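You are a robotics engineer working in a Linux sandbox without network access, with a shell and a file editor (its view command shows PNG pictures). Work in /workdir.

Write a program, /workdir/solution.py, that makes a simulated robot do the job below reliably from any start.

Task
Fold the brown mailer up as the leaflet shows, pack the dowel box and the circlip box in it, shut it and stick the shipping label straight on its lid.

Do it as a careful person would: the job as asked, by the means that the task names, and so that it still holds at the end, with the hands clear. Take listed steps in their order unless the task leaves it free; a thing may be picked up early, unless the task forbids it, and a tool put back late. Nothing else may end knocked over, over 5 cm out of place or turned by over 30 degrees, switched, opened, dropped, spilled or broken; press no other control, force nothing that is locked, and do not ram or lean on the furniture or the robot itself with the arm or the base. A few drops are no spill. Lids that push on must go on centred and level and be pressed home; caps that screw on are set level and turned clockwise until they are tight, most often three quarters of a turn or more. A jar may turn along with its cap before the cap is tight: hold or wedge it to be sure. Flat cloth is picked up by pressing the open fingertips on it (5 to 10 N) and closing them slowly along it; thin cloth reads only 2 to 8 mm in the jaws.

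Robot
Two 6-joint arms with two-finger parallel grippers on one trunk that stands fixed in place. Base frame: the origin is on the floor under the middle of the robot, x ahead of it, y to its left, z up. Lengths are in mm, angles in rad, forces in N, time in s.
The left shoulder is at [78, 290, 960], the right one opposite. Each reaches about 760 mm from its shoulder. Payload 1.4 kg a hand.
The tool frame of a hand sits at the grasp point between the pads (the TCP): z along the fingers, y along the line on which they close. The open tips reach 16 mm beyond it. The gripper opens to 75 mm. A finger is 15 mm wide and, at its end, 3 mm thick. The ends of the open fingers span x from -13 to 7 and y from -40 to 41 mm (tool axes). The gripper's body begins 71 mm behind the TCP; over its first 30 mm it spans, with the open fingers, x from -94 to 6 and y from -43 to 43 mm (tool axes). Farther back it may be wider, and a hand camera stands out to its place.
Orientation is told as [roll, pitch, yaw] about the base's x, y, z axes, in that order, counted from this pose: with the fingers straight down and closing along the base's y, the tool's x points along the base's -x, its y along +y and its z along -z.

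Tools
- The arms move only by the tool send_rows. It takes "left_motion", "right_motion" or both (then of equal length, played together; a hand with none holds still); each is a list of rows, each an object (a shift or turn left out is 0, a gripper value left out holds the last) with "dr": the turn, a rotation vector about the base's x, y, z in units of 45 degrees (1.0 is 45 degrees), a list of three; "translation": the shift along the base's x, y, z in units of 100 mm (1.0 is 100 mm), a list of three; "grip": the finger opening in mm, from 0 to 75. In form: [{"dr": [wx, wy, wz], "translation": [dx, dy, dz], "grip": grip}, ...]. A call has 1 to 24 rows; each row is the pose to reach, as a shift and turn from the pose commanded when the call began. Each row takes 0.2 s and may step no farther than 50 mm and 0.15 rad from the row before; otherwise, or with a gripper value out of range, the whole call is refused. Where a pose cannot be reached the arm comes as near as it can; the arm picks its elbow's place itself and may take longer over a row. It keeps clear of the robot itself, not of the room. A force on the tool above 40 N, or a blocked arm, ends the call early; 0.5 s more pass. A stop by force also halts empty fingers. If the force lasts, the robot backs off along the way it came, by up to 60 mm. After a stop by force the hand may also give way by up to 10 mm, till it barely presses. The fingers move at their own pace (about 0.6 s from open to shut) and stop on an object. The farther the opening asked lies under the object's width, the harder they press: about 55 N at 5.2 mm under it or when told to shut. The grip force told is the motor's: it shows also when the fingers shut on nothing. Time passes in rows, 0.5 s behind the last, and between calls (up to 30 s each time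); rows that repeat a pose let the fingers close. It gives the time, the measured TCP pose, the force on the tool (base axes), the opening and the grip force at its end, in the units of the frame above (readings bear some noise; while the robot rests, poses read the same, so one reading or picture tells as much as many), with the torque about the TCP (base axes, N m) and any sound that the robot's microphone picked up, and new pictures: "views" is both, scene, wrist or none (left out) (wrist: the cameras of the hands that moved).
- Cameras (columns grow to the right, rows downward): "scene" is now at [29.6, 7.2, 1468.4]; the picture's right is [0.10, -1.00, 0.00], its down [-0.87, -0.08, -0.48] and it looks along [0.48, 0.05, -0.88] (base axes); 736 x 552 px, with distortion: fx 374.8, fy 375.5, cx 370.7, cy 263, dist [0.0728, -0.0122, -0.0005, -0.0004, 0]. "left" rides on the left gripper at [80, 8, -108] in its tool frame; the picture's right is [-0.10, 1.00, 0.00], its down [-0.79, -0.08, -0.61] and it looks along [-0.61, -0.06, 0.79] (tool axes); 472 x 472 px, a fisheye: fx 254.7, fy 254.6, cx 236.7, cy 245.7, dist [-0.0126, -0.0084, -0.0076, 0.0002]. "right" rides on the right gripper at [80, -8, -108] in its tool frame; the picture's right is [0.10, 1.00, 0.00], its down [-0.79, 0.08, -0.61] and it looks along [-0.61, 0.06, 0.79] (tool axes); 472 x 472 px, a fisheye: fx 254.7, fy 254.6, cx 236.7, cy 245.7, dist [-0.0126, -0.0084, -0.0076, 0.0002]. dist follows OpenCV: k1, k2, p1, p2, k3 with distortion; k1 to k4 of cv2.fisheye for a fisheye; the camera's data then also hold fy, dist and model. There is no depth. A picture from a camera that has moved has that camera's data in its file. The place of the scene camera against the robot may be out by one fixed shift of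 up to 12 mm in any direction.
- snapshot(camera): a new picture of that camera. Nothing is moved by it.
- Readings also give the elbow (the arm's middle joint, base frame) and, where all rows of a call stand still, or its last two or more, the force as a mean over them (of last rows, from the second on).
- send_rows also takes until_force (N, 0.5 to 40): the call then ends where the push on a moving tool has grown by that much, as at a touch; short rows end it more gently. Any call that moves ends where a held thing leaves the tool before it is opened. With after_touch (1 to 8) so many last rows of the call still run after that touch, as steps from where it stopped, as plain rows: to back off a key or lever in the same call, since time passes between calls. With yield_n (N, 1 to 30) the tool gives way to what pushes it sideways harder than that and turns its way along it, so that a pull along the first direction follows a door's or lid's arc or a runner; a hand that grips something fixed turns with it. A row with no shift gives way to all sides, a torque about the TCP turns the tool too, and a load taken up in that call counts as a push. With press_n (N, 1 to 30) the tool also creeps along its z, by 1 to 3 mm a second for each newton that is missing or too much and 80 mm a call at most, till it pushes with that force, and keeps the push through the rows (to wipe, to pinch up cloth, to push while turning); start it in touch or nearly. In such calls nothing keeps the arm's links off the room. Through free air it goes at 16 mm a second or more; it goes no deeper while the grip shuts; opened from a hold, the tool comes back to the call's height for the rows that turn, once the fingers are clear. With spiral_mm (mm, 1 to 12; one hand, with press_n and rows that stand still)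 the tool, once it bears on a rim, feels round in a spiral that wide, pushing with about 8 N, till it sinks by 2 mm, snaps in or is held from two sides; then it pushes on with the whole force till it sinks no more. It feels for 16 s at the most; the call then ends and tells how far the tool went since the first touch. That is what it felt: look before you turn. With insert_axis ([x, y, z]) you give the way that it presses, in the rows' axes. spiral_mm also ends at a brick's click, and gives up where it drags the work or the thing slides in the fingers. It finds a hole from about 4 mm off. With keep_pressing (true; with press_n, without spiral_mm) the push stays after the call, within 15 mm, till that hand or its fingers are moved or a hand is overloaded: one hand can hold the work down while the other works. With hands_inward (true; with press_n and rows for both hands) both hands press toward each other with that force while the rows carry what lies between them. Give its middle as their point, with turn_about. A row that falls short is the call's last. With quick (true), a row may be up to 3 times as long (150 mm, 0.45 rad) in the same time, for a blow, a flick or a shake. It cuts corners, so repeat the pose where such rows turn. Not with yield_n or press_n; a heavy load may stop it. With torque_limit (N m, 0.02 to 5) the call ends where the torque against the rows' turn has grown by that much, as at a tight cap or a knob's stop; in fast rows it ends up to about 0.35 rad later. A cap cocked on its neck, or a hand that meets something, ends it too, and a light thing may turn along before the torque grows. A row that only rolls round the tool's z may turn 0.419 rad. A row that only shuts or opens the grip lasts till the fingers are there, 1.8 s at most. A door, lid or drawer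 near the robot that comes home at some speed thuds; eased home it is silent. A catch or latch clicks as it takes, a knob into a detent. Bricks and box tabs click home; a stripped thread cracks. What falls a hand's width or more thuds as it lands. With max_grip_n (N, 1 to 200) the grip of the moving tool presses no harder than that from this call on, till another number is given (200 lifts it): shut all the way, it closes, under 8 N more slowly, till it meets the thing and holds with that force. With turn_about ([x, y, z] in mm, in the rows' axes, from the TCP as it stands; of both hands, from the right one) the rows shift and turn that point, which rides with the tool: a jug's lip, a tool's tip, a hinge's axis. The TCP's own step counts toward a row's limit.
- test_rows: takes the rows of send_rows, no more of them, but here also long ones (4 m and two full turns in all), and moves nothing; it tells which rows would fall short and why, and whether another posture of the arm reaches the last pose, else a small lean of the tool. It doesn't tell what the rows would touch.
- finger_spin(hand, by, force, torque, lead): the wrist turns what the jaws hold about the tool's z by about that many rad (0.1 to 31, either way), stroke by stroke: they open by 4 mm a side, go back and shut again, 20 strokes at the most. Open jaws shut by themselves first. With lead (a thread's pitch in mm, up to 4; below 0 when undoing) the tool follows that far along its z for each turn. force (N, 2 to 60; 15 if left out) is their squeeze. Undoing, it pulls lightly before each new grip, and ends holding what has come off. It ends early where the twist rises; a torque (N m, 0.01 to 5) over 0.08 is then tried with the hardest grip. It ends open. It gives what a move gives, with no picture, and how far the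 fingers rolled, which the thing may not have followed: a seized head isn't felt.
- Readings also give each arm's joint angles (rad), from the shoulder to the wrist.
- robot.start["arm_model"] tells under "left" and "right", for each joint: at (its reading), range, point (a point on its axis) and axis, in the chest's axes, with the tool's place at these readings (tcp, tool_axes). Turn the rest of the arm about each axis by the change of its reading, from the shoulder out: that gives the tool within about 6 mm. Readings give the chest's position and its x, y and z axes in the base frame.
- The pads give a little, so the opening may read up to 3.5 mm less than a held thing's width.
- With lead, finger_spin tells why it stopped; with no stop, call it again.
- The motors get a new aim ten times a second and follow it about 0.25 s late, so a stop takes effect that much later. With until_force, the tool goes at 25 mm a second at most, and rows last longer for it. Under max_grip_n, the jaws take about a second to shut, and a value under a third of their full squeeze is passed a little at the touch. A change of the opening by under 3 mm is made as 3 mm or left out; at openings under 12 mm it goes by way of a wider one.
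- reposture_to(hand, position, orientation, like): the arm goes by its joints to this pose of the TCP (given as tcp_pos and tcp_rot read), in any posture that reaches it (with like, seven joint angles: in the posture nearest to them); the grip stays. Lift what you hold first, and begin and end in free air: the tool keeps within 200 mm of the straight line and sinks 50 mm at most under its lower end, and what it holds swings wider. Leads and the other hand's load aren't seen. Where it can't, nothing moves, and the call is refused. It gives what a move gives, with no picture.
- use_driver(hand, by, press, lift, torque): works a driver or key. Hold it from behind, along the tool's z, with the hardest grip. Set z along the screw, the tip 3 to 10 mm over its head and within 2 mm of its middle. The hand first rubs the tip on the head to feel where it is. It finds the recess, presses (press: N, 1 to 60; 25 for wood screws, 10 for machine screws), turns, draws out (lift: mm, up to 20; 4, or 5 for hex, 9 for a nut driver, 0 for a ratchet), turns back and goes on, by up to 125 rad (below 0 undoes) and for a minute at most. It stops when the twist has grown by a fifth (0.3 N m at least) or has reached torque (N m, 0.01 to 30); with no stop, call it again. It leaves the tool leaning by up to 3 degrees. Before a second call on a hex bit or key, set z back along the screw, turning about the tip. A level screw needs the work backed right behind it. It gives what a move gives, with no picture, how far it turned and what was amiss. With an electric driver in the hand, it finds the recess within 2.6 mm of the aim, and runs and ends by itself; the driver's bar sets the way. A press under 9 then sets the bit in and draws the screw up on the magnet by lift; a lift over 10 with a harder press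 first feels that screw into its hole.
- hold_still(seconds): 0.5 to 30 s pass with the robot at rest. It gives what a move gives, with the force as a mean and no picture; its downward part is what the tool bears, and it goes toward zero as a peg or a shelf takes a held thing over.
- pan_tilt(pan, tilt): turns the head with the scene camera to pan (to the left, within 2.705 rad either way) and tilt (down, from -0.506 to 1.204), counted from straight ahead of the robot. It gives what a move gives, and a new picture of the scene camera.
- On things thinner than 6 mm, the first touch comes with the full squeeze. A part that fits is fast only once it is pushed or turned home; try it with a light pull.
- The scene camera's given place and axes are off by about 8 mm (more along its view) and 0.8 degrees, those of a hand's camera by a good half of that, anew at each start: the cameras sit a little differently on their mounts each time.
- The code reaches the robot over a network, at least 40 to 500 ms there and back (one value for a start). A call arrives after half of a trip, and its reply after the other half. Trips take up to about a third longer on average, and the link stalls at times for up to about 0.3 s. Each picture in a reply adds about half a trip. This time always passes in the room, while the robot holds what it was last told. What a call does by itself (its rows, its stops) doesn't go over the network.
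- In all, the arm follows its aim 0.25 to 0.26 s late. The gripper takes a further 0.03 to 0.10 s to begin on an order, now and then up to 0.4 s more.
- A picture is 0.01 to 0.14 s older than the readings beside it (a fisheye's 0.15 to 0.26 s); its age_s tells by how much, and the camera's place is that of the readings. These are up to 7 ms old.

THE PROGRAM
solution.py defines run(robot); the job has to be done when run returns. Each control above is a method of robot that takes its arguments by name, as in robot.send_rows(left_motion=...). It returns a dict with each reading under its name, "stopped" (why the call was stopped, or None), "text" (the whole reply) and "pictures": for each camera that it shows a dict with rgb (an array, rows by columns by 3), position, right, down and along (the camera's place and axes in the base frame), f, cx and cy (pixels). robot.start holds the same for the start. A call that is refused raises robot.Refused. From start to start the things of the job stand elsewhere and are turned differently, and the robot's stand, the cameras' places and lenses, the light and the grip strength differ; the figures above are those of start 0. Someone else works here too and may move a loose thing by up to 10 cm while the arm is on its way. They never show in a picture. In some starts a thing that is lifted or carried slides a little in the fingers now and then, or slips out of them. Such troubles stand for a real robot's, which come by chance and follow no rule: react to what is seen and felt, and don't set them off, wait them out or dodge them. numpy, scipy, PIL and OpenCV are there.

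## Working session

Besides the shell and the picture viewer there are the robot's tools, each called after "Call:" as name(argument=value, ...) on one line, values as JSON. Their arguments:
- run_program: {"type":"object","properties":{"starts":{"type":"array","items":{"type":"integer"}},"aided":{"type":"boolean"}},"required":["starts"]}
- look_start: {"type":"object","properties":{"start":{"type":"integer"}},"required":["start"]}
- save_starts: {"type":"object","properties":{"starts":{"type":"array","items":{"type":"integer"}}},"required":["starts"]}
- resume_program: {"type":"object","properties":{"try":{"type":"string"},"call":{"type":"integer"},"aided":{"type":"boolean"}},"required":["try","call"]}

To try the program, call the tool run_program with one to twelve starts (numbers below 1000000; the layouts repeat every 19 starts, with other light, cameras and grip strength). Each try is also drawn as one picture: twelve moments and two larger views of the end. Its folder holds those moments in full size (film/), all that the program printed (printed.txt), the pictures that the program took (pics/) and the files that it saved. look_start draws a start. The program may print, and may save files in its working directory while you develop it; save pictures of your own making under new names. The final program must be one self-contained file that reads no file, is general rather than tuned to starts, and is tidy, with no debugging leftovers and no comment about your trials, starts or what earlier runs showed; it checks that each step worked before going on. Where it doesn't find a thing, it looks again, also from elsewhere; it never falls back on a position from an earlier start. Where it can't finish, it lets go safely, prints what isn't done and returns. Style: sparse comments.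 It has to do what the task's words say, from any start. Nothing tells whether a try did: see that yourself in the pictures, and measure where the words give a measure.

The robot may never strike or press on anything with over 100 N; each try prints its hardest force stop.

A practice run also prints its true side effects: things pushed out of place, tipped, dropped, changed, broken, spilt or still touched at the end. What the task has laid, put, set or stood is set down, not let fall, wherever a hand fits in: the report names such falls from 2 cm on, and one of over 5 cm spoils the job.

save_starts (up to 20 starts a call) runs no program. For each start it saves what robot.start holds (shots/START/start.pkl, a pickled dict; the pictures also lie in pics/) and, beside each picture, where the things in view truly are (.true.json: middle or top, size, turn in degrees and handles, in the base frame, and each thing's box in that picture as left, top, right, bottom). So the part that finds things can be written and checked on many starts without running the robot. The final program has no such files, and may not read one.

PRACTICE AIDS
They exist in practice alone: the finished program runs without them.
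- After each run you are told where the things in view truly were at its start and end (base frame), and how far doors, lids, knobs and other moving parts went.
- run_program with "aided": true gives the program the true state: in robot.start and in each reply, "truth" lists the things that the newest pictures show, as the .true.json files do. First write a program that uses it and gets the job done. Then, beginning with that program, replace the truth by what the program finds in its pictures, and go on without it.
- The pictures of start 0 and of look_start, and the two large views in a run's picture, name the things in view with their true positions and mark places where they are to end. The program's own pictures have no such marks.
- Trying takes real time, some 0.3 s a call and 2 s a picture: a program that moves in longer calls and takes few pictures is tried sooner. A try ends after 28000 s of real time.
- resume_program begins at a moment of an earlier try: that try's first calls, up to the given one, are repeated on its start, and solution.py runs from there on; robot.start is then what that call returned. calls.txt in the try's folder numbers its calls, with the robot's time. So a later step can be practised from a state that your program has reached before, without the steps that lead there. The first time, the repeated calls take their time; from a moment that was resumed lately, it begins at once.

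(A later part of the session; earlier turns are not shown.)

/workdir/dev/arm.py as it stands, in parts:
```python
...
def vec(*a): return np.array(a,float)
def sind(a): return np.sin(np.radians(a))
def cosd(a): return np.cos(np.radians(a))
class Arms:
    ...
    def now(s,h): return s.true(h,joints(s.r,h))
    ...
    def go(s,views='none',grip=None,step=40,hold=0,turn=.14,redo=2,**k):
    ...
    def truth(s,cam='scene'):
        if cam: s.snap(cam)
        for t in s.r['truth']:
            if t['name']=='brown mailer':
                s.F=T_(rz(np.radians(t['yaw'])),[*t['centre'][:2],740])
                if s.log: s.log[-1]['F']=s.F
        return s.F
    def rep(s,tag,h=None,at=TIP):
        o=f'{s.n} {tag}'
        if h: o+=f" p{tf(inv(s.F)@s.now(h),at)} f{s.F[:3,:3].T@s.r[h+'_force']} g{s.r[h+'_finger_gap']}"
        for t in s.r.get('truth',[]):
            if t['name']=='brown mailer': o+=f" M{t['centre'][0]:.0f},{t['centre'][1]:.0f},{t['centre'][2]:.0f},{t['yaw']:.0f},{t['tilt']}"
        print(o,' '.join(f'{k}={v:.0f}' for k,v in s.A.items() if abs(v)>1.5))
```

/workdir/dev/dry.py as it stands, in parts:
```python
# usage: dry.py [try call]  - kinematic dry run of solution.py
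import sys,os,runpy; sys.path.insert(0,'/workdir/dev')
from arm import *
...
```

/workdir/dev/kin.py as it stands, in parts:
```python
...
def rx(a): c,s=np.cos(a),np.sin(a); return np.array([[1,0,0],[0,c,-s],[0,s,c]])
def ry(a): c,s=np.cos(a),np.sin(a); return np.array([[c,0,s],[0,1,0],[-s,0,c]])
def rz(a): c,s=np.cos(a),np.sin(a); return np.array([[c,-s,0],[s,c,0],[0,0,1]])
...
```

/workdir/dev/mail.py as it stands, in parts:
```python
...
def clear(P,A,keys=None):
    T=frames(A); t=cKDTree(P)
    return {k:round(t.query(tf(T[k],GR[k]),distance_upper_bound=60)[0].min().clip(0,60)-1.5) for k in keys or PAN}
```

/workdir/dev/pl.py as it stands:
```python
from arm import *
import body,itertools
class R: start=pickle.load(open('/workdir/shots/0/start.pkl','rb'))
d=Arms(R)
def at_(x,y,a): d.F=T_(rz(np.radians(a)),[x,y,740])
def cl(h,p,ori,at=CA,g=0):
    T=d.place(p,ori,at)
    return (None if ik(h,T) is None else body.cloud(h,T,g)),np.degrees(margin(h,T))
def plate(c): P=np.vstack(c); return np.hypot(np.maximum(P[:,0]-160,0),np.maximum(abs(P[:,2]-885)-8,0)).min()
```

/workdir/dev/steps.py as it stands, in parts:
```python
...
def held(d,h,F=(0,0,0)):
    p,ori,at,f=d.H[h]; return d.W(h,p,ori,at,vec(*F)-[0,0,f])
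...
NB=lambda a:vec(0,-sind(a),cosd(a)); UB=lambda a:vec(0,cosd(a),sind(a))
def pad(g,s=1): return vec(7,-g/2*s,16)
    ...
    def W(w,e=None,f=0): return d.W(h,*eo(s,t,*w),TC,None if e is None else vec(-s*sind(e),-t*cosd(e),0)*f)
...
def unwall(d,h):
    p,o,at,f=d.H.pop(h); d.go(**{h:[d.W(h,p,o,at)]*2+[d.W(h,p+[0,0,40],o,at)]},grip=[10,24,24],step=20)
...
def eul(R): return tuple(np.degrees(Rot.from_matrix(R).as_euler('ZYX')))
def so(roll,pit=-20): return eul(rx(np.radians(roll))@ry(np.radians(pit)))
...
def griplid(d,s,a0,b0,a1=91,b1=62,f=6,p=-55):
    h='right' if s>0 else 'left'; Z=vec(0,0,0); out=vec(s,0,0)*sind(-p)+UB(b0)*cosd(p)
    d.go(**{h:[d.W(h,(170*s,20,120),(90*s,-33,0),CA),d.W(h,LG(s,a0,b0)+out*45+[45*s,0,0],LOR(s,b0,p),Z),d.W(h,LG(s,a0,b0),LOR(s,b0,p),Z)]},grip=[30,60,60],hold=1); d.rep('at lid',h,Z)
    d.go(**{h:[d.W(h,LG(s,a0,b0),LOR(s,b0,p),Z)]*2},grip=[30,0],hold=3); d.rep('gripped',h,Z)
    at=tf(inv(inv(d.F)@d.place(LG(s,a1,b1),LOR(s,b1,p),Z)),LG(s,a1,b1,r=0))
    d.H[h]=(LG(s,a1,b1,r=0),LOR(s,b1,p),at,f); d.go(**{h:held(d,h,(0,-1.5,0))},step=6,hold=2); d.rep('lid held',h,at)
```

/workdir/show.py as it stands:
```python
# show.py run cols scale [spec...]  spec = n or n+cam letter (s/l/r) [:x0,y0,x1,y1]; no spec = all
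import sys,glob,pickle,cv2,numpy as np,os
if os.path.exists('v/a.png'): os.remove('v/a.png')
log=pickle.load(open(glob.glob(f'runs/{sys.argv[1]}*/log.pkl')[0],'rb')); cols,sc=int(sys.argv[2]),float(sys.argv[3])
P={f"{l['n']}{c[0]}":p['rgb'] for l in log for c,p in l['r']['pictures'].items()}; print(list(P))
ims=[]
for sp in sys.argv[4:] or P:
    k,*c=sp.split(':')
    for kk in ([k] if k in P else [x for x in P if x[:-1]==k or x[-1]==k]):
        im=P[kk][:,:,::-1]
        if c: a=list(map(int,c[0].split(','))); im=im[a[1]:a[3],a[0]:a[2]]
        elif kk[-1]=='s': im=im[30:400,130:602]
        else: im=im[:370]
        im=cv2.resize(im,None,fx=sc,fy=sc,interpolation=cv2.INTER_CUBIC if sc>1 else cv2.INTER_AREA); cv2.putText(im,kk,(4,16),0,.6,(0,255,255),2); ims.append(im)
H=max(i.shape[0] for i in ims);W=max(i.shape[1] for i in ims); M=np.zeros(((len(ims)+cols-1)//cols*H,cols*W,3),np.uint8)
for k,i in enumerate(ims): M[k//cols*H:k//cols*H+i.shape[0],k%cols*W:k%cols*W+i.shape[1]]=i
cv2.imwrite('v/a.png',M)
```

Call:
resume_program(try="059_start0", call=83, aided=true)

```text
start 0: the program ran to its end; ended at 227 s after 11 calls; force stops 0; side effects: mb mailer front is still touched; mb mailer right side is still touched; mb mailer right inner is still touched; picture: runs/060_start0/film.png
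truly, at the start (base frame, mm): brown mailer middle [323.0, 43.0, 741.0], turned -91.0 degrees; dowel box middle [564.0, -256.0, 748.0], turned -102.0 degrees; brown mailer inside top [327.0, 42.0, 743.0], turned -91.0 degrees; circlip box middle [464.0, -216.0, 749.0], turned -3.0 degrees; shipping label middle [511.0, 326.0, 815.0], turned -60.0 degrees; brown mailer left outer wall middle [325.0, 162.0, 741.0], turned to -0.0 degrees (shut 90.0, open 0.0); brown mailer left wall top middle [326.0, 195.0, 741.0], turned to 0.0 degrees (shut 90.0, open 0.0); brown mailer left front ear middle [242.0, 153.0, 741.0], turned to -0.0 degrees (shut 90.0, open 0.0); brown mailer left inner wall middle [326.0, 229.0, 741.0], turned to 0.0 degrees (shut 90.0, open 0.0); brown mailer left back ear middle [408.0, 150.0, 741.0], turned to 0.0 degrees (shut 90.0, open 0.0); brown mailer front wall middle [239.0, 44.0, 741.0], turned to 0.0 degrees (shut 90.0, open 0.0); brown mailer back wall middle [408.0, 41.0, 741.0], turned to -0.0 degrees (shut 90.0, open 0.0); brown mailer left lid wing middle [493.0, 139.0, 741.0], turned to 0.0 degrees (shut 90.0, open 0.0); brown mailer lid middle [491.0, 40.0, 741.0], turned to -0.0 degrees (shut 90.0, open 0.0); brown mailer right front ear middle [238.0, -65.0, 741.0], turned to -0.0 degrees (shut 90.0, open 0.0); brown mailer right outer wall middle [321.0, -76.0, 741.0], turned to -0.0 degrees (shut 90.0, open 0.0)
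truly, at the end (base frame, mm): brown mailer middle [387.0, 26.0, 743.0], turned -84.0 degrees; dowel box middle [564.0, -256.0, 748.0], turned -102.0 degrees; brown mailer inside top [391.0, 27.0, 744.0], turned -84.0 degrees; circlip box middle [464.0, -216.0, 749.0], turned -3.0 degrees; shipping label middle [511.0, 326.0, 815.0], turned -60.0 degrees; brown mailer right inner wall middle [395.0, -45.0, 779.0], turned to 93.9 degrees (shut 90.0, open 0.0); brown mailer right outer wall middle [396.0, -62.0, 774.0], turned to 88.6 degrees (shut 90.0, open 0.0); brown mailer right back ear middle [430.0, -55.0, 775.0], turned to 89.2 degrees (shut 90.0, open 0.0); brown mailer right wall top middle [396.0, -59.0, 806.0], turned to 66.0 degrees (shut 90.0, open 0.0); brown mailer right front ear middle [364.0, -61.0, 775.0], turned to 89.3 degrees (shut 90.0, open 0.0); brown mailer left front ear middle [315.0, 128.0, 771.0], turned to -12.8 degrees (shut 90.0, open 0.0); brown mailer front wall middle [331.0, 21.0, 773.0], turned to 85.5 degrees (shut 90.0, open 0.0); brown mailer back wall middle [445.0, 33.0, 773.0], turned to 82.1 degrees (shut 90.0, open 0.0); brown mailer left outer wall middle [376.0, 145.0, 742.0], turned to 0.7 degrees (shut 90.0, open 0.0); brown mailer right lid wing middle [492.0, -62.0, 845.0], turned to -1.3 degrees (shut 90.0, open 0.0); brown mailer left wall top middle [372.0, 179.0, 742.0], turned to 0.2 degrees (shut 90.0, open 0.0)
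truly, parts that move: brown mailer left outer wall turns from 90 (shut) to 0 (open) degrees: -0 at the start, -0 to 0.8 on the way, 0.7 at the end; brown mailer left wall top turns from 90 (shut) to 0 (open) degrees: 0 at the start, 0 to 0.3 on the way, 0.2 at the end; brown mailer left front ear turns from 90 (shut) to 0 (open) degrees: -0 at the start, -12.8 to -0 on the way, -12.8 at the end; brown mailer left inner wall turns from 90 (shut) to 0 (open) degrees: 0 at the start, 0 to 0 on the way, 0 at the end; brown mailer left back ear turns from 90 (shut) to 0 (open) degrees: 0 at the start, 0 to 0 on the way, 0 at the end; brown mailer front wall turns from 90 (shut) to 0 (open) degrees: 0 at the start, 0 to 86.1 on the way, 85.5 at the end; brown mailer back wall turns from 90 (shut) to 0 (open) degrees: -0 at the start, -0 to 82.6 on the way, 82.1 at the end; brown mailer left lid wing turns from 90 (shut) to 0 (open) degrees: 0 at the start, 0 to 0 on the way, 0 at the end
restored 0.0 83 /workdir/runs/059_start0/cmd.pkl
85 lean p[68.8 -7.8 34.5] f[-0.5  0.3  1.4] g26.9 M384,27,741,-84,0 rwt=64 riw=95 row=88 rfe=89 rbe=89 lfe=-13 fw=86 bw=82
86 pitched p[67.5 22.8 20.9] f[-0.1  0.   1.5] g26.4 M387,27,742,-84,0 rwt=64 riw=98 row=89 rfe=89 rbe=89 lfe=-13 fw=85 bw=82
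87 13 p[76.7 25.1 21.1] f[0.8 0.  1.9] g13.2 M388,29,742,-84,0 rwt=68 riw=109 row=90 rfe=90 rbe=90 lfe=-13 fw=86 bw=82
88 down p[76.3 28.1 17.6] f[ 0.3 -1.   1.6] g13.2 M388,29,742,-84,0 rwt=69 riw=108 row=90 rfe=90 rbe=90 lfe=-13 fw=86 bw=82
89 down p[76.4 30.3 13.4] f[ 0.2 -0.5  2. ] g13.2 M388,29,742,-84,0 rwt=69 riw=108 row=90 rfe=90 rbe=90 lfe=-13 fw=86 bw=82
90 down p[76.3 30.5 12. ] f[ 1.3 -3.5  8. ] g13.2 M388,29,742,-84,0 rwt=69 riw=108 row=90 rfe=90 rbe=90 lfe=-13 fw=86 bw=82
91 down p[74.4 33.5 13. ] f[ 2.2 -6.  12.1] g13.4 M390,30,742,-83,0 rwt=69 riw=108 row=90 rfe=90 rbe=90 lfe=-13 fw=85 bw=82
94 opened p[65.7 25.9 22.1] f[-1.4  0.9 -1.3] g26.4 M387,26,743,-84,1 rwt=66 riw=94 row=89 rfe=89 rbe=89 lfe=-13 fw=86 bw=82
real 32
```

```bash
cd /workdir; python3 show.py 060 2 1.6 84l:60,0,440,330 92l:60,0,440,330 93r:60,0,440,330; ls runs/060*/film
```

```text
['84l', '92l', '93r']
00_203s.png
01_203s.png
02_215s.png
03_215s.png
04_215s.png
05_215s.png
06_226s.png
07_226s.png
08_226s.png
09_226s.png
10_227s.png
11_227s.png
```

View /workdir/v/a.png

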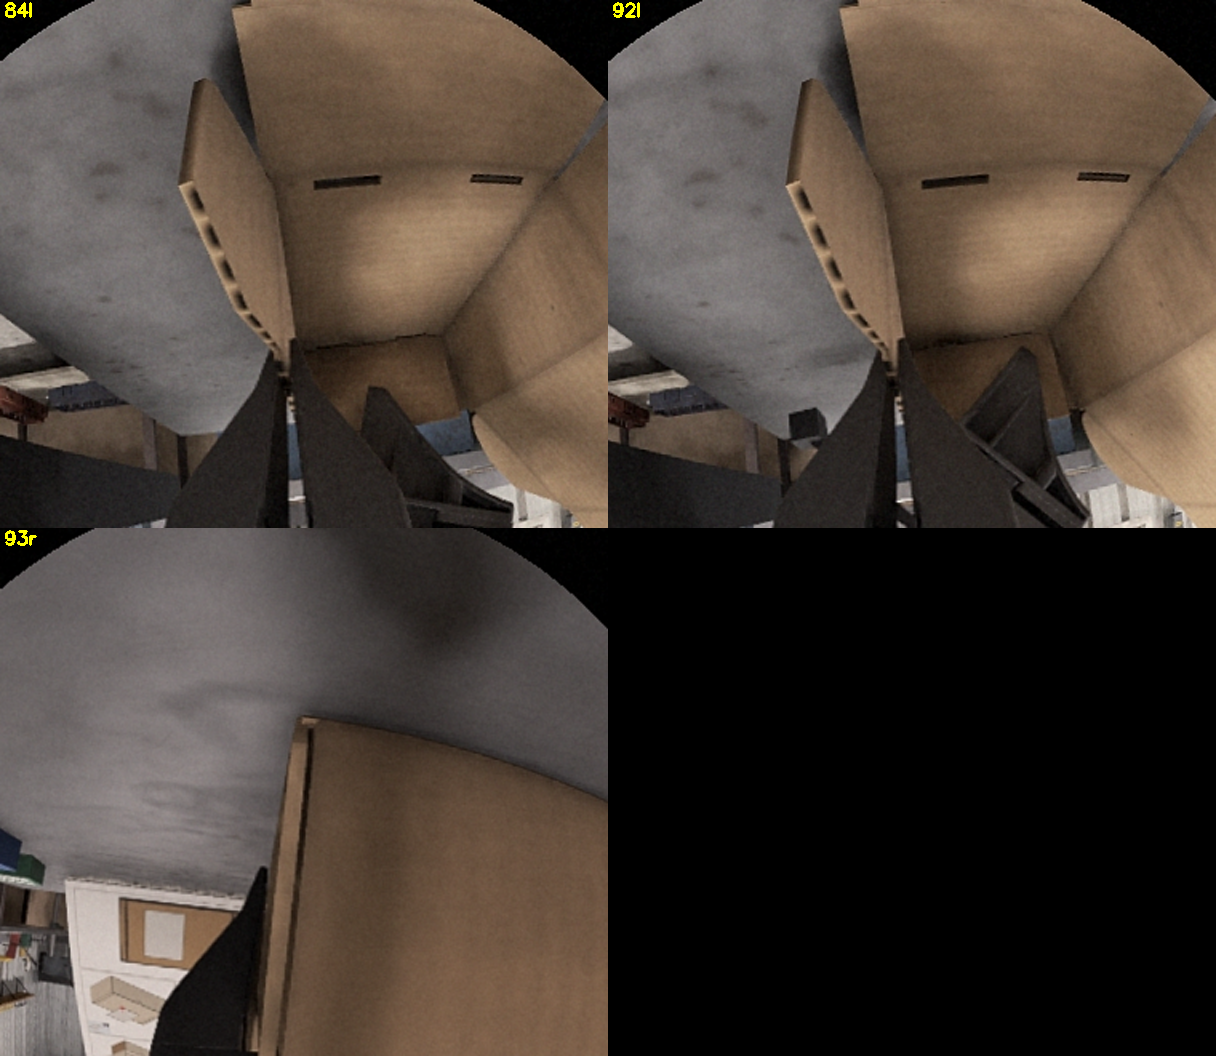

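```bash
cd /workdir; cat > solution.py <<'E'
import sys; sys.path.insert(0,'/workdir/dev')
from steps import *
@wrap
def run(d):
    d.truth(None); unwall(d,'left'); d.truth(None); griplid(d,-1,82,52,a1=93,p=-75); d.truth(None)
    s=1; h='right'; N=lambda a:vec(-s*sind(a),0,cosd(a))
    def I(X,z,r,g,F=None): return d.W(h,(X*s,-10,z),so(r*s),pad(g,-s),F)
    d.go(**{h:[I(185,128,25,62),I(182,80,25,62)]},grip=62,step=25); d.rep('behind',h,pad(62,-s))
    d.go(**{h:[I(X,z,25,62,N(b)*f) for X,z,b,f in((155,88,70,.5),(125,99,85,1),(95,104,105,1.5),(66,98,130,2.5))]},step=14,hold=1); d.rep('over',h,pad(62,-s))
    d.go(**{h:[I(50,84,20,60,N(155)*3),I(42,66,12,54,N(175)*3)]},grip=[60,54],step=8,hold=1); d.rep('flat',h,pad(54,-s))
    for X,z,r,g in((40,52,6,51),(46,40,0,47),(56,33,-6,39),(66,28,-12,31),(74,26,-12,23),(80,24,-12,16)):
        d.go(right=[I(X,z,r,g)],grip=g,step=6,hold=1); d.rep('down',h,pad(g,-s))
    for z in (14,4):
        d.go(right=[I(80,z,-12,16)],step=3,hold=1); d.rep('down',h,pad(16,-s))
    d.go(right=[I(72,20,0,26)],grip=26,step=6,hold=2); d.rep('opened',h,pad(26,-s))
E
python3 dev/dry.py 056 75
```

```text
restored 0.0 75 /workdir/runs/056_start0/cmd.pkl
LIMIT left [492. 201. 879.] [  7.  80.  26. 120. -75. -91.]
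DRY limit 77 10 left [  7.  65.  50.  99. -71. -83.]
DRY limit 77 11 left [  7.  80.  26. 120. -75. -91.]
DRY limit 77 12 left [  4.  72.  41. 103. -77. -81.]
real 4
dry ok 91 calls 26 s
```

```bash
cd /workdir; cat >> dev/steps.py <<'E'
def BE(s,a,X=105,r=38,pit=-42): return vec(X*s,54,1.5)+UB(a)*r-NB(a)*3, eul(rx(np.radians(a-90))@rz(np.pi/2*s)@ry(np.radians(pit)))
E
cat > /tmp/t.py <<'E'
import sys; sys.path.insert(0,'/workdir/dev')
from pl import *
from steps import *
import mail
at_(384,26,-85)
A=dict(fw=86,bw=82,lid=-30,lbe=-13,lfe=-13)
for X,pit in((100,-42),(110,-42),(115,-35),(120,-30),(110,-50)):
    p,o=BE(-1,82,X,38,pit); c,m=cl('left',p,o,CA,20)
    P=tf(inv(d.F),np.vstack(c)); print(X,pit,round(m),mail.clear(P,A,['lid','llw','bw','lbe']),P[:,2].min())
E
python3 /tmp/t.py
```

```text
100 -42 40 {'lid': 11, 'llw': -1, 'bw': 9, 'lbe': 2} 37.94662286618052
110 -42 40 {'lid': 21, 'llw': -1, 'bw': 15, 'lbe': 1} 37.94662286618052
115 -35 47 {'lid': 22, 'llw': -1, 'bw': 18, 'lbe': 1} 38.030668949237
120 -30 49 {'lid': 21, 'llw': -1, 'bw': 21, 'lbe': 1} 38.09700583397375
110 -50 31 {'lid': 25, 'llw': -1, 'bw': 18, 'lbe': 1} 19.618732825490838
```

```bash
cd /workdir; python3 - <<'E'
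s=open('solution.py').read()
s=s.replace("griplid(d,-1,82,52,a1=93,p=-75); d.truth(None)","""h='left'; p,o=BE(-1,82,112,30,-48); p=p+[0,4,0]
    d.go(left=[d.W(h,(-110,-30,125),(-90,-35,0),CA),d.W(h,p+[-62,5,55],o,CA),d.W(h,p+[-30,2,22],o,CA),d.W(h,p,o,CA)],grip=26,step=25); d.go(left=[d.W(h,p,o,CA)],grip=0,hold=3); d.rep('ear',h,CA)
    p,o=BE(-1,95,112,30,-48); d.H[h]=(p,o,CA,3); d.go(left=held(d,h),step=3,hold=2); d.rep('up',h,CA); d.truth(None)""")
open('solution.py','w').write(s)
E
python3 dev/dry.py 056 75
```

```text
restored 0.0 75 /workdir/runs/056_start0/cmd.pkl
real 4
dry ok 91 calls 26 s
```

Call:
resume_program(try="056_start0", call=75, aided=true)

```text
start 0: the program ran to its end; ended at 227 s after 17 calls; force stops 0; side effects: mb mailer left back ear is still touched; mb mailer right inner is still touched; mb mailer left dust is still touched; picture: runs/061_start0/film.png
truly, at the start (base frame, mm): brown mailer middle [323.0, 43.0, 741.0], turned -91.0 degrees; dowel box middle [564.0, -256.0, 748.0], turned -102.0 degrees; brown mailer inside top [327.0, 42.0, 743.0], turned -91.0 degrees; circlip box middle [464.0, -216.0, 749.0], turned -3.0 degrees; shipping label middle [511.0, 326.0, 815.0], turned -60.0 degrees; brown mailer left outer wall middle [325.0, 162.0, 741.0], turned to -0.0 degrees (shut 90.0, open 0.0); brown mailer left wall top middle [326.0, 195.0, 741.0], turned to 0.0 degrees (shut 90.0, open 0.0); brown mailer left front ear middle [242.0, 153.0, 741.0], turned to -0.0 degrees (shut 90.0, open 0.0); brown mailer left inner wall middle [326.0, 229.0, 741.0], turned to 0.0 degrees (shut 90.0, open 0.0); brown mailer left back ear middle [408.0, 150.0, 741.0], turned to 0.0 degrees (shut 90.0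, open 0.0); brown mailer front wall middle [239.0, 44.0, 741.0], turned to 0.0 degrees (shut 90.0, open 0.0); brown mailer back wall middle [408.0, 41.0, 741.0], turned to -0.0 degrees (shut 90.0, open 0.0); brown mailer left lid wing middle [493.0, 139.0, 741.0], turned to 0.0 degrees (shut 90.0, open 0.0); brown mailer lid middle [491.0, 40.0, 741.0], turned to -0.0 degrees (shut 90.0, open 0.0); brown mailer right front ear middle [238.0, -65.0, 741.0], turned to -0.0 degrees (shut 90.0, open 0.0); brown mailer right outer wall middle [321.0, -76.0, 741.0], turned to -0.0 degrees (shut 90.0, open 0.0)
truly, at the end (base frame, mm): brown mailer middle [393.0, 14.0, 742.0], turned -75.0 degrees; dowel box middle [564.0, -256.0, 748.0], turned -102.0 degrees; brown mailer inside top [397.0, 15.0, 743.0], turned -75.0 degrees; circlip box middle [464.0, -216.0, 749.0], turned -3.0 degrees; shipping label middle [511.0, 326.0, 815.0], turned -60.0 degrees; brown mailer right inner wall middle [413.0, -59.0, 776.0], turned to 91.4 degrees (shut 90.0, open 0.0); brown mailer right outer wall middle [416.0, -72.0, 772.0], turned to 88.8 degrees (shut 90.0, open 0.0); brown mailer right front ear middle [383.0, -77.0, 773.0], turned to 89.3 degrees (shut 90.0, open 0.0); brown mailer left back ear middle [419.0, 133.0, 771.0], turned to -6.5 degrees (shut 90.0, open 0.0); brown mailer right wall top middle [416.0, -70.0, 804.0], turned to 73.5 degrees (shut 90.0, open 0.0); brown mailer right back ear middle [444.0, -61.0, 771.0], turned to 89.4 degrees (shut 90.0, open 0.0); brown mailer left lid wing middle [445.0, 130.0, 848.0], turned to -4.9 degrees (shut 90.0, open 0.0); brown mailer left outer wall middle [362.0, 128.0, 742.0], turned to 0.6 degrees (shut 90.0, open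 0.0); brown mailer left wall top middle [354.0, 161.0, 742.0], turned to 0.2 degrees (shut 90.0, open 0.0); brown mailer front wall middle [338.0, -1.0, 772.0], turned to 84.1 degrees (shut 90.0, open 0.0); brown mailer left inner wall middle [345.0, 193.0, 743.0], turned to -0.0 degrees (shut 90.0, open 0.0)
truly, parts that move: brown mailer left outer wall turns from 90 (shut) to 0 (open) degrees: -0 at the start, -0 to 1.6 on the way, 0.6 at the end; brown mailer left wall top turns from 90 (shut) to 0 (open) degrees: 0 at the start, 0 to 0.3 on the way, 0.2 at the end; brown mailer left front ear turns from 90 (shut) to 0 (open) degrees: -0 at the start, -12.9 to -0 on the way, -12.8 at the end; brown mailer left inner wall turns from 90 (shut) to 0 (open) degrees: 0 at the start, 0 to 0 on the way, -0 at the end; brown mailer left back ear turns from 90 (shut) to 0 (open) degrees: 0 at the start, -13.1 to 0 on the way, -6.5 at the end; brown mailer front wall turns from 90 (shut) to 0 (open) degrees: 0 at the start, 0 to 86.7 on the way, 84.1 at the end; brown mailer back wall turns from 90 (shut) to 0 (open) degrees: -0 at the start, -0 to 92.6 on the way, 90.7 at the end; brown mailer left lid wing turns from 90 (shut) to 0 (open) degrees: 0 at the start, -5.6 to 0.1 on the way, -4.9 at the end
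restored 0.0 75 /workdir/runs/056_start0/cmd.pkl
78 ear p[-111.7   66.4   35.9] f[-0.1 -0.2  0.4] g1.9 M396,22,744,-77,2 riw=6 lfe=-13 fw=81 rwt=7 low=2 row=44 rfe=85 bw=90 lbe=-4 rbe=84
79 up p[-105.8   59.6   37.1] f[-1.7 -0.9  2.3] g1.9 M394,12,742,-75,0 riw=6 lfe=-13 fw=81 rwt=7 row=44 rfe=85 bw=91 lbe=-7 rbe=84 llw=-5
80 behind p[183.4  -8.4  82.3] f[0.9 0.5 1.8] g62.2 M394,12,742,-75,0 riw=6 lfe=-13 fw=81 rwt=7 row=44 rfe=85 bw=91 lbe=-7 rbe=84 llw=-5 lid=-30
81 over p[ 66.6 -13.   96.4] f[ 1.3 -1.5  1.4] g61.9 M394,12,742,-75,0 riw=16 lfe=-13 fw=81 rwt=20 row=90 rfe=90 bw=91 lbe=-7 rbe=90 llw=-5 lid=-30
82 flat p[ 49.3 -12.4  64.2] f[ 1.7 -2.   4. ] g54.5 M394,12,742,-75,0 riw=29 lfe=-13 fw=81 rwt=65 row=90 rfe=90 bw=91 lbe=-7 rbe=90 llw=-5 lid=-30
83 down p[42.7 -9.4 58.4] f[ 1.1 -1.4  1.6] g51.4 M394,12,742,-75,0 riw=32 lfe=-13 fw=82 rwt=70 row=90 rfe=90 bw=91 lbe=-7 rbe=90 llw=-5 lid=-30
84 down p[44.3 -7.8 47.9] f[ 0.6 -1.1  1.4] g47.5 M394,12,742,-75,0 riw=41 lfe=-13 fw=82 rwt=76 row=90 rfe=90 bw=91 lbe=-7 rbe=90 llw=-5 lid=-30
85 down p[51.8 -6.7 40.2] f[-0.1 -1.4  1.6] g39.4 M394,12,742,-75,0 riw=44 lfe=-13 fw=83 rwt=86 row=90 rfe=90 bw=91 lbe=-7 rbe=90 llw=-5 lid=-30
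86 down p[63.4 -6.3 35.8] f[ 0.6 -0.8  3.9] g29.3 M394,12,742,-75,0 riw=60 lfe=-13 fw=84 rwt=90 row=90 rfe=90 bw=91 lbe=-7 rbe=90 llw=-5 lid=-30
87 down p[71.3 -5.3 36.9] f[-0.6 -1.3  1.8] g22.1 M394,13,742,-75,0 riw=74 lfe=-13 fw=84 rwt=89 row=90 rfe=90 bw=91 lbe=-7 rbe=90 llw=-5 lid=-30
88 !! stopped in row 2 (right hand): the held thing left the tool; the commanded pose is now the measured one
89 down p[76.6 -3.9 36.7] f[ 0.7 -1.3  4.6] g16.1 M394,14,742,-74,0 riw=104 lfe=-13 fw=84 rwt=71 row=90 rfe=89 bw=91 lbe=-7 rbe=90 llw=-5 lid=-30
90 down p[76.9 -2.1 33.6] f[ 0.3 -2.1  9.1] g16.6 M395,14,742,-74,0 riw=105 lfe=-13 fw=84 rwt=69 row=90 rfe=90 bw=91 lbe=-7 rbe=90 llw=-6 lid=-30
91 down p[77.1 -1.3 30.4] f[ 1.  -3.7 10.2] g16.8 M395,14,742,-74,0 riw=105 lfe=-13 fw=84 rwt=69 row=90 rfe=90 bw=91 lbe=-7 rbe=90 llw=-6 lid=-30
92 opened p[66.8 -8.6 17.7] f[-1.8  0.5 -0.3] g25.9 M393,14,742,-75,0 riw=91 lfe=-13 fw=84 rwt=74 row=89 rfe=89 bw=91 lbe=-6 rbe=89 llw=-5 lid=-30
real 49
```

```bash
cd /workdir; cat > solution.py <<'E'
import sys; sys.path.insert(0,'/workdir/dev')
from steps import *
@wrap
def run(d):
    d.truth(None); s=1; h='right'
    def I(X,z,r,g,F=None): return d.W(h,(X*s,-10,z),so(r*s),pad(g,-s),F)
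    d.go(right=[I(80,33,-12,13)],grip=13,step=6,hold=2); d.rep('13',h,pad(13,-s))
    for z in (24,14,4):
        d.go(right=[I(80,z,-12,13)],step=3,hold=1); d.rep('down',h,pad(13,-s))
    d.go(right=[I(72,20,0,26)],grip=26,step=6,hold=2); d.rep('opened',h,pad(26,-s))
E

```

```text
(no output)
```

Call:
resume_program(try="061_start0", call=89, aided=true)

```text
start 0: the program ran to its end; ended at 232 s after 6 calls; force stops 0; side effects: mb mailer left back ear is still touched; mb mailer right inner is still touched; mb mailer left dust is still touched; picture: runs/062_start0/film.png
truly, at the start (base frame, mm): brown mailer middle [323.0, 43.0, 741.0], turned -91.0 degrees; dowel box middle [564.0, -256.0, 748.0], turned -102.0 degrees; brown mailer inside top [327.0, 42.0, 743.0], turned -91.0 degrees; circlip box middle [464.0, -216.0, 749.0], turned -3.0 degrees; shipping label middle [511.0, 326.0, 815.0], turned -60.0 degrees; brown mailer left outer wall middle [325.0, 162.0, 741.0], turned to -0.0 degrees (shut 90.0, open 0.0); brown mailer left wall top middle [326.0, 195.0, 741.0], turned to 0.0 degrees (shut 90.0, open 0.0); brown mailer left front ear middle [242.0, 153.0, 741.0], turned to -0.0 degrees (shut 90.0, open 0.0); brown mailer left inner wall middle [326.0, 229.0, 741.0], turned to 0.0 degrees (shut 90.0, open 0.0); brown mailer left back ear middle [408.0, 150.0, 741.0], turned to 0.0 degrees (shut 90.0, open 0.0); brown mailer front wall middle [239.0, 44.0, 741.0], turned to 0.0 degrees (shut 90.0, open 0.0); brown mailer back wall middle [408.0, 41.0, 741.0], turned to -0.0 degrees (shut 90.0, open 0.0); brown mailer left lid wing middle [493.0, 139.0, 741.0], turned to 0.0 degrees (shut 90.0, open 0.0);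 brown mailer lid middle [491.0, 40.0, 741.0], turned to -0.0 degrees (shut 90.0, open 0.0); brown mailer right front ear middle [238.0, -65.0, 741.0], turned to -0.0 degrees (shut 90.0, open 0.0); brown mailer right outer wall middle [321.0, -76.0, 741.0], turned to -0.0 degrees (shut 90.0, open 0.0)
truly, at the end (base frame, mm): brown mailer middle [395.0, 13.0, 742.0], turned -74.0 degrees; dowel box middle [564.0, -256.0, 748.0], turned -102.0 degrees; brown mailer inside top [399.0, 14.0, 743.0], turned -74.0 degrees; circlip box middle [464.0, -216.0, 749.0], turned -3.0 degrees; shipping label middle [511.0, 326.0, 815.0], turned -60.0 degrees; brown mailer right inner wall middle [415.0, -58.0, 776.0], turned to 92.3 degrees (shut 90.0, open 0.0); brown mailer right outer wall middle [419.0, -72.0, 772.0], turned to 88.7 degrees (shut 90.0, open 0.0); brown mailer right front ear middle [386.0, -78.0, 773.0], turned to 89.3 degrees (shut 90.0, open 0.0); brown mailer left back ear middle [420.0, 133.0, 771.0], turned to -7.4 degrees (shut 90.0, open 0.0); brown mailer right wall top middle [418.0, -70.0, 804.0], turned to 70.7 degrees (shut 90.0, open 0.0); brown mailer right back ear middle [447.0, -60.0, 770.0], turned to 89.4 degrees (shut 90.0, open 0.0); brown mailer left lid wing middle [446.0, 131.0, 847.0], turned to -5.4 degrees (shut 90.0, open 0.0); brown mailer left outer wall middle [362.0, 128.0, 742.0], turned to 0.6 degrees (shut 90.0, open 0.0); brown mailer left wall top middle [353.0, 160.0, 742.0], turned to 0.2 degrees (shut 90.0, open 0.0); brown mailer front wall middle [340.0, -2.0, 772.0], turned to 84.0 degrees (shut 90.0, open 0.0); brown mailer left inner wall middle [344.0, 192.0, 743.0], turned to -0.0 degrees (shut 90.0, open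 0.0)
truly, parts that move: brown mailer left outer wall turns from 90 (shut) to 0 (open) degrees: -0 at the start, -0 to 1.6 on the way, 0.6 at the end; brown mailer left wall top turns from 90 (shut) to 0 (open) degrees: 0 at the start, 0 to 0.3 on the way, 0.2 at the end; brown mailer left front ear turns from 90 (shut) to 0 (open) degrees: -0 at the start, -12.8 to -0 on the way, -12.8 at the end; brown mailer left inner wall turns from 90 (shut) to 0 (open) degrees: 0 at the start, 0 to 0 on the way, -0 at the end; brown mailer left back ear turns from 90 (shut) to 0 (open) degrees: 0 at the start, -12.9 to 0 on the way, -7.4 at the end; brown mailer front wall turns from 90 (shut) to 0 (open) degrees: 0 at the start, 0 to 86.5 on the way, 84 at the end; brown mailer back wall turns from 90 (shut) to 0 (open) degrees: -0 at the start, -0 to 91.2 on the way, 91.2 at the end; brown mailer left lid wing turns from 90 (shut) to 0 (open) degrees: 0 at the start, -5.6 to 0 on the way, -5.4 at the end
restored 0.0 89 /workdir/runs/061_start0/cmd.pkl
90 !! stopped in row 2 (right hand): the held thing left the tool; the commanded pose is now the measured one
91 13 p[79.  -5.6 37.7] f[ 0.2 -0.4  1.1] g12.2 M395,14,742,-74,0 rwt=67 riw=112 row=90 lbe=-7 rfe=90 rbe=90 llw=-6
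92 down p[78.8 -5.1 37.8] f[ 2.  -2.4  5.2] g12.2 M395,14,741,-74,0 rwt=67 riw=112 row=90 lbe=-7 rfe=90 rbe=90 llw=-6
93 down p[79.1 -5.7 36.5] f[ 1.5 -2.7  9.5] g12.2 M395,14,741,-74,0 rwt=68 riw=112 row=90 lbe=-7 rfe=90 rbe=90 llw=-6
94 down p[79.8 -5.5 35.7] f[ 0.7 -4.6 14.2] g12.5 M395,14,741,-74,0 rwt=69 riw=111 row=90 lbe=-7 rfe=90 rbe=90 llw=-6
95 opened p[67.7 -8.8 18.7] f[-1.2  1.7 -0.7] g25.7 M395,13,742,-74,0 rwt=71 riw=92 row=89 lbe=-7 rfe=89 rbe=89 llw=-5 fw=84
real 11
```

```bash
cd /workdir; cat > solution.py <<'E'
import sys; sys.path.insert(0,'/workdir/dev')
from steps import *
@wrap
def run(d):
    d.truth(None); s=1; h='right'
    def I(X,z,r,g,F=None): return d.W(h,(X*s,-10,z),so(r*s),pad(g,-s),F)
    d.go(right=[I(65,26,-8,32),I(63,16,-6,34)],grip=[32,34],step=6,hold=2); d.rep('low',h,pad(34,-s))
    d.go(right=[I(80,16,-6,15)],grip=0,step=6,hold=5,max_grip_n=8,redo=0); d.rep('shut',h,pad(15,-s))
    for F in (8,16,26):
        d.go(right=[I(80,16,-6,15,(0,0,-F))],step=4,hold=1); d.rep('down',h,pad(15,-s))
    d.go(right=[I(72,20,0,26)],grip=26,step=6,hold=2,max_grip_n=200); d.rep('opened',h,pad(26,-s))
E

```

```text
(no output)
```

Call:
resume_program(try="061_start0", call=87, aided=true)

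```text
start 0: the program ran to its end; ended at 236 s after 6 calls; force stops 0; side effects: mb mailer left back ear is still touched; mb mailer right inner is still touched; mb mailer left dust is still touched; picture: runs/063_start0/film.png
truly, at the start (base frame, mm): brown mailer middle [323.0, 43.0, 741.0], turned -91.0 degrees; dowel box middle [564.0, -256.0, 748.0], turned -102.0 degrees; brown mailer inside top [327.0, 42.0, 743.0], turned -91.0 degrees; circlip box middle [464.0, -216.0, 749.0], turned -3.0 degrees; shipping label middle [511.0, 326.0, 815.0], turned -60.0 degrees; brown mailer left outer wall middle [325.0, 162.0, 741.0], turned to -0.0 degrees (shut 90.0, open 0.0); brown mailer left wall top middle [326.0, 195.0, 741.0], turned to 0.0 degrees (shut 90.0, open 0.0); brown mailer left front ear middle [242.0, 153.0, 741.0], turned to -0.0 degrees (shut 90.0, open 0.0); brown mailer left inner wall middle [326.0, 229.0, 741.0], turned to 0.0 degrees (shut 90.0, open 0.0); brown mailer left back ear middle [408.0, 150.0, 741.0], turned to 0.0 degrees (shut 90.0, open 0.0); brown mailer front wall middle [239.0, 44.0, 741.0], turned to 0.0 degrees (shut 90.0, open 0.0); brown mailer back wall middle [408.0, 41.0, 741.0], turned to -0.0 degrees (shut 90.0, open 0.0); brown mailer left lid wing middle [493.0, 139.0, 741.0], turned to 0.0 degrees (shut 90.0, open 0.0); brown mailer lid middle [491.0, 40.0, 741.0], turned to -0.0 degrees (shut 90.0, open 0.0); brown mailer right front ear middle [238.0, -65.0, 741.0], turned to -0.0 degrees (shut 90.0, open 0.0); brown mailer right outer wall middle [321.0, -76.0, 741.0], turned to -0.0 degrees (shut 90.0, open 0.0)
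truly, at the end (base frame, mm): brown mailer middle [392.0, 12.0, 742.0], turned -74.0 degrees; dowel box middle [564.0, -256.0, 748.0], turned -102.0 degrees; brown mailer inside top [396.0, 13.0, 743.0], turned -74.0 degrees; circlip box middle [464.0, -216.0, 749.0], turned -3.0 degrees; shipping label middle [511.0, 326.0, 815.0], turned -60.0 degrees; brown mailer right inner wall middle [412.0, -59.0, 776.0], turned to 88.7 degrees (shut 90.0, open 0.0); brown mailer right outer wall middle [416.0, -74.0, 772.0], turned to 88.6 degrees (shut 90.0, open 0.0); brown mailer right front ear middle [383.0, -79.0, 773.0], turned to 89.3 degrees (shut 90.0, open 0.0); brown mailer left back ear middle [418.0, 132.0, 771.0], turned to -7.0 degrees (shut 90.0, open 0.0); brown mailer right wall top middle [415.0, -71.0, 804.0], turned to 74.2 degrees (shut 90.0, open 0.0); brown mailer right back ear middle [444.0, -62.0, 770.0], turned to 89.4 degrees (shut 90.0, open 0.0); brown mailer left lid wing middle [444.0, 129.0, 847.0], turned to -5.2 degrees (shut 90.0, open 0.0); brown mailer left outer wall middle [360.0, 126.0, 742.0], turned to 0.7 degrees (shut 90.0, open 0.0); brown mailer left wall top middle [351.0, 159.0, 742.0], turned to 0.2 degrees (shut 90.0, open 0.0); brown mailer front wall middle [337.0, -3.0, 772.0], turned to 84.2 degrees (shut 90.0, open 0.0); brown mailer left inner wall middle [342.0, 191.0, 743.0], turned to -0.0 degrees (shut 90.0, open 0.0)
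truly, parts that move: brown mailer left outer wall turns from 90 (shut) to 0 (open) degrees: -0 at the start, -0 to 1.6 on the way, 0.7 at the end; brown mailer left wall top turns from 90 (shut) to 0 (open) degrees: 0 at the start, 0 to 0.3 on the way, 0.2 at the end; brown mailer left front ear turns from 90 (shut) to 0 (open) degrees: -0 at the start, -12.8 to -0 on the way, -12.8 at the end; brown mailer left inner wall turns from 90 (shut) to 0 (open) degrees: 0 at the start, 0 to 0 on the way, -0 at the end; brown mailer left back ear turns from 90 (shut) to 0 (open) degrees: 0 at the start, -12.9 to 0 on the way, -7 at the end; brown mailer front wall turns from 90 (shut) to 0 (open) degrees: 0 at the start, 0 to 86.5 on the way, 84.2 at the end; brown mailer back wall turns from 90 (shut) to 0 (open) degrees: -0 at the start, -0 to 91.2 on the way, 90.8 at the end; brown mailer left lid wing turns from 90 (shut) to 0 (open) degrees: 0 at the start, -5.7 to 0 on the way, -5.2 at the end
restored 0.0 87 /workdir/runs/061_start0/cmd.pkl
88 low p[60.  -4.  22.1] f[ 1.1 -0.9  0.9] g32.4 M394,13,742,-75,0 riw=64 row=90 rwt=90 lbe=-7 rfe=90 rbe=90 llw=-5 fw=84 bw=91
89 shut p[73.2 -3.7 20.9] f[ 0.1 -0.3  1.3] g24.0 M394,13,742,-75,0 riw=76 row=90 rwt=87 lbe=-7 rfe=90 rbe=90 llw=-6 fw=84 bw=91
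90 down p[72.8 -5.4 19.2] f[ 0.1 -0.   8.9] g20.4 M393,13,741,-74,0 riw=88 row=90 rwt=79 lbe=-7 rfe=90 rbe=91 llw=-6 fw=84 bw=91
91 down p[73.7 -5.7 16.8] f[-0.5 -0.3 15.2] g20.4 M393,13,741,-74,0 riw=88 row=90 rwt=79 lbe=-7 rfe=90 rbe=90 llw=-6 fw=84 bw=91
92 down p[ 73.8 -11.9   0.5] f[-0.2  1.7 18.5] g19.7 M393,13,741,-74,0 riw=98 row=90 rwt=73 lbe=-7 rfe=90 rbe=90 llw=-5 fw=84 bw=91
93 opened p[ 67.  -12.8  17. ] f[-1.  -0.  -1.2] g25.7 M392,12,742,-74,0 riw=89 row=89 rwt=74 lbe=-7 rfe=89 rbe=89 llw=-5 fw=84 bw=91
real 43
```

```bash
cd /workdir; cat > solution.py <<'E'
import sys; sys.path.insert(0,'/workdir/dev')
from steps import *
@wrap
def run(d):
    d.truth(None); s=1; h='right'
    def I(X,z,r,g,F=None): return d.W(h,(X*s,-10,z),so(r*s),pad(g,-s),F)
    d.go(right=[I(76,4,-6,20,(0,0,-3))],step=6,hold=1); d.rep('relaxed',h,pad(20,-s))
    for n in (14,22,35):
        d.go(right=[I(80,4,-6,15,(0,0,-3))],grip=0,step=6,hold=6,max_grip_n=n,redo=0); d.rep('shut',h,pad(15,-s))
    d.go(right=[I(72,8,-3,26)],grip=26,step=6,hold=2,max_grip_n=200); d.rep('opened',h,pad(26,-s))
E

```

```text
(no output)
```

Call:
resume_program(try="063_start0", call=92, aided=true)

```text
start 0: the program ran to its end; ended at 244 s after 5 calls; force stops 0; side effects: mb mailer left back ear is still touched; mb mailer right inner is still touched; mb mailer left dust is still touched; picture: runs/064_start0/film.png
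truly, at the start (base frame, mm): brown mailer middle [323.0, 43.0, 741.0], turned -91.0 degrees; dowel box middle [564.0, -256.0, 748.0], turned -102.0 degrees; brown mailer inside top [327.0, 42.0, 743.0], turned -91.0 degrees; circlip box middle [464.0, -216.0, 749.0], turned -3.0 degrees; shipping label middle [511.0, 326.0, 815.0], turned -60.0 degrees; brown mailer left outer wall middle [325.0, 162.0, 741.0], turned to -0.0 degrees (shut 90.0, open 0.0); brown mailer left wall top middle [326.0, 195.0, 741.0], turned to 0.0 degrees (shut 90.0, open 0.0); brown mailer left front ear middle [242.0, 153.0, 741.0], turned to -0.0 degrees (shut 90.0, open 0.0); brown mailer left inner wall middle [326.0, 229.0, 741.0], turned to 0.0 degrees (shut 90.0, open 0.0); brown mailer left back ear middle [408.0, 150.0, 741.0], turned to 0.0 degrees (shut 90.0, open 0.0); brown mailer front wall middle [239.0, 44.0, 741.0], turned to 0.0 degrees (shut 90.0, open 0.0); brown mailer back wall middle [408.0, 41.0, 741.0], turned to -0.0 degrees (shut 90.0, open 0.0); brown mailer left lid wing middle [493.0, 139.0, 741.0], turned to 0.0 degrees (shut 90.0, open 0.0); brown mailer lid middle [491.0, 40.0, 741.0], turned to -0.0 degrees (shut 90.0, open 0.0); brown mailer right front ear middle [238.0, -65.0, 741.0], turned to -0.0 degrees (shut 90.0, open 0.0); brown mailer right outer wall middle [321.0, -76.0, 741.0], turned to -0.0 degrees (shut 90.0, open 0.0)
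truly, at the end (base frame, mm): brown mailer middle [393.0, 13.0, 742.0], turned -74.0 degrees; dowel box middle [564.0, -256.0, 748.0], turned -102.0 degrees; brown mailer inside top [397.0, 14.0, 743.0], turned -74.0 degrees; circlip box middle [464.0, -216.0, 749.0], turned -3.0 degrees; shipping label middle [511.0, 326.0, 815.0], turned -60.0 degrees; brown mailer right outer wall middle [418.0, -73.0, 772.0], turned to 89.0 degrees (shut 90.0, open 0.0); brown mailer right inner wall middle [414.0, -60.0, 776.0], turned to 98.3 degrees (shut 90.0, open 0.0); brown mailer left back ear middle [419.0, 133.0, 771.0], turned to -7.1 degrees (shut 90.0, open 0.0); brown mailer right front ear middle [385.0, -78.0, 773.0], turned to 89.3 degrees (shut 90.0, open 0.0); brown mailer right wall top middle [417.0, -70.0, 804.0], turned to 69.1 degrees (shut 90.0, open 0.0); brown mailer left lid wing middle [445.0, 131.0, 847.0], turned to -5.4 degrees (shut 90.0, open 0.0); brown mailer left outer wall middle [361.0, 127.0, 742.0], turned to 0.6 degrees (shut 90.0, open 0.0); brown mailer left wall top middle [352.0, 160.0, 742.0], turned to 0.2 degrees (shut 90.0, open 0.0); brown mailer front wall middle [339.0, -3.0, 772.0], turned to 84.2 degrees (shut 90.0, open 0.0); brown mailer left inner wall middle [343.0, 192.0, 743.0], turned to -0.0 degrees (shut 90.0, open 0.0); brown mailer back wall middle [445.0, 28.0, 772.0], turned to 90.5 degrees (shut 90.0, open 0.0)
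truly, parts that move: brown mailer left outer wall turns from 90 (shut) to 0 (open) degrees: -0 at the start, -0 to 0.7 on the way, 0.6 at the end; brown mailer left wall top turns from 90 (shut) to 0 (open) degrees: 0 at the start, 0 to 0.2 on the way, 0.2 at the end; brown mailer left front ear turns from 90 (shut) to 0 (open) degrees: -0 at the start, -0 to -0 on the way, -0 at the end; brown mailer left inner wall turns from 90 (shut) to 0 (open) degrees: 0 at the start, 0 to 0 on the way, -0 at the end; brown mailer left back ear turns from 90 (shut) to 0 (open) degrees: 0 at the start, -7.2 to 0 on the way, -7.1 at the end; brown mailer front wall turns from 90 (shut) to 0 (open) degrees: 0 at the start, 0 to 84.3 on the way, 84.2 at the end; brown mailer back wall turns from 90 (shut) to 0 (open) degrees: -0 at the start, -0 to 91.1 on the way, 90.5 at the end; brown mailer left lid wing turns from 90 (shut) to 0 (open) degrees: 0 at the start, -5.7 to 0 on the way, -5.4 at the end
restored 0.0 92 /workdir/runs/063_start0/cmd.pkl
93 relaxed p[71.1 -8.2  3. ] f[0.5 1.5 0.8] g19.7 M393,13,742,-74,0 row=90 riw=98 lbe=-7 rfe=90 rwt=73 llw=-5 fw=84 bw=91
94 shut p[77.8 -7.7  3.6] f[0.6 1.2 3. ] g10.3 M393,13,742,-74,0 row=90 riw=111 lbe=-7 rfe=90 rwt=69 llw=-5 fw=84 bw=91
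95 shut p[76.5 -8.   3.5] f[ 0.9 -0.8  3.4] g9.8 M393,13,742,-74,0 row=90 riw=111 lbe=-7 rfe=90 rwt=69 llw=-6 fw=84 bw=91
96 shut p[76.8 -7.9  3.4] f[ 3.1 -1.3  3.9] g9.6 M394,13,742,-74,0 row=90 riw=112 lbe=-7 rfe=90 rwt=68 llw=-6 fw=84 bw=91
97 opened p[68.2 -7.6  6.7] f[-1.3  1.4 -0.6] g26.6 M393,13,742,-74,0 row=89 riw=98 lbe=-7 rfe=89 rwt=69 llw=-5 fw=84 bw=90
real 29
```

```bash
cd /workdir; cat > solution.py <<'E'
import sys; sys.path.insert(0,'/workdir/dev')
from steps import *
@wrap
def run(d):
    d.truth(None); s=1; h='right'
    def I(X,z,r,g,F=None): return d.W(h,(X*s,-10,z),so(r*s),pad(g,-s),F)
    d.go(right=[I(80,35,-3,10)],grip=0,step=6,hold=4,max_grip_n=18,redo=0); d.rep('shut',h,pad(10,-s))
    d.go(right=[I(80,35,-3,10)],grip=0,step=6,hold=4,max_grip_n=2,redo=0); d.rep('eased',h,pad(10,-s)); print(d.r['right_grip_force'])
    for z in (24,12,0,-12,-24):
        d.go(right=[I(80,z,-3,10)],step=4,hold=1); d.rep('down',h,pad(10,-s))
        if tf(inv(d.F)@d.now(h),CA)[2]<8: break
    d.go(right=[I(72,8,-3,26)],grip=26,step=6,hold=2,max_grip_n=200); d.rep('opened',h,pad(26,-s))
E

```

```text
(no output)
```

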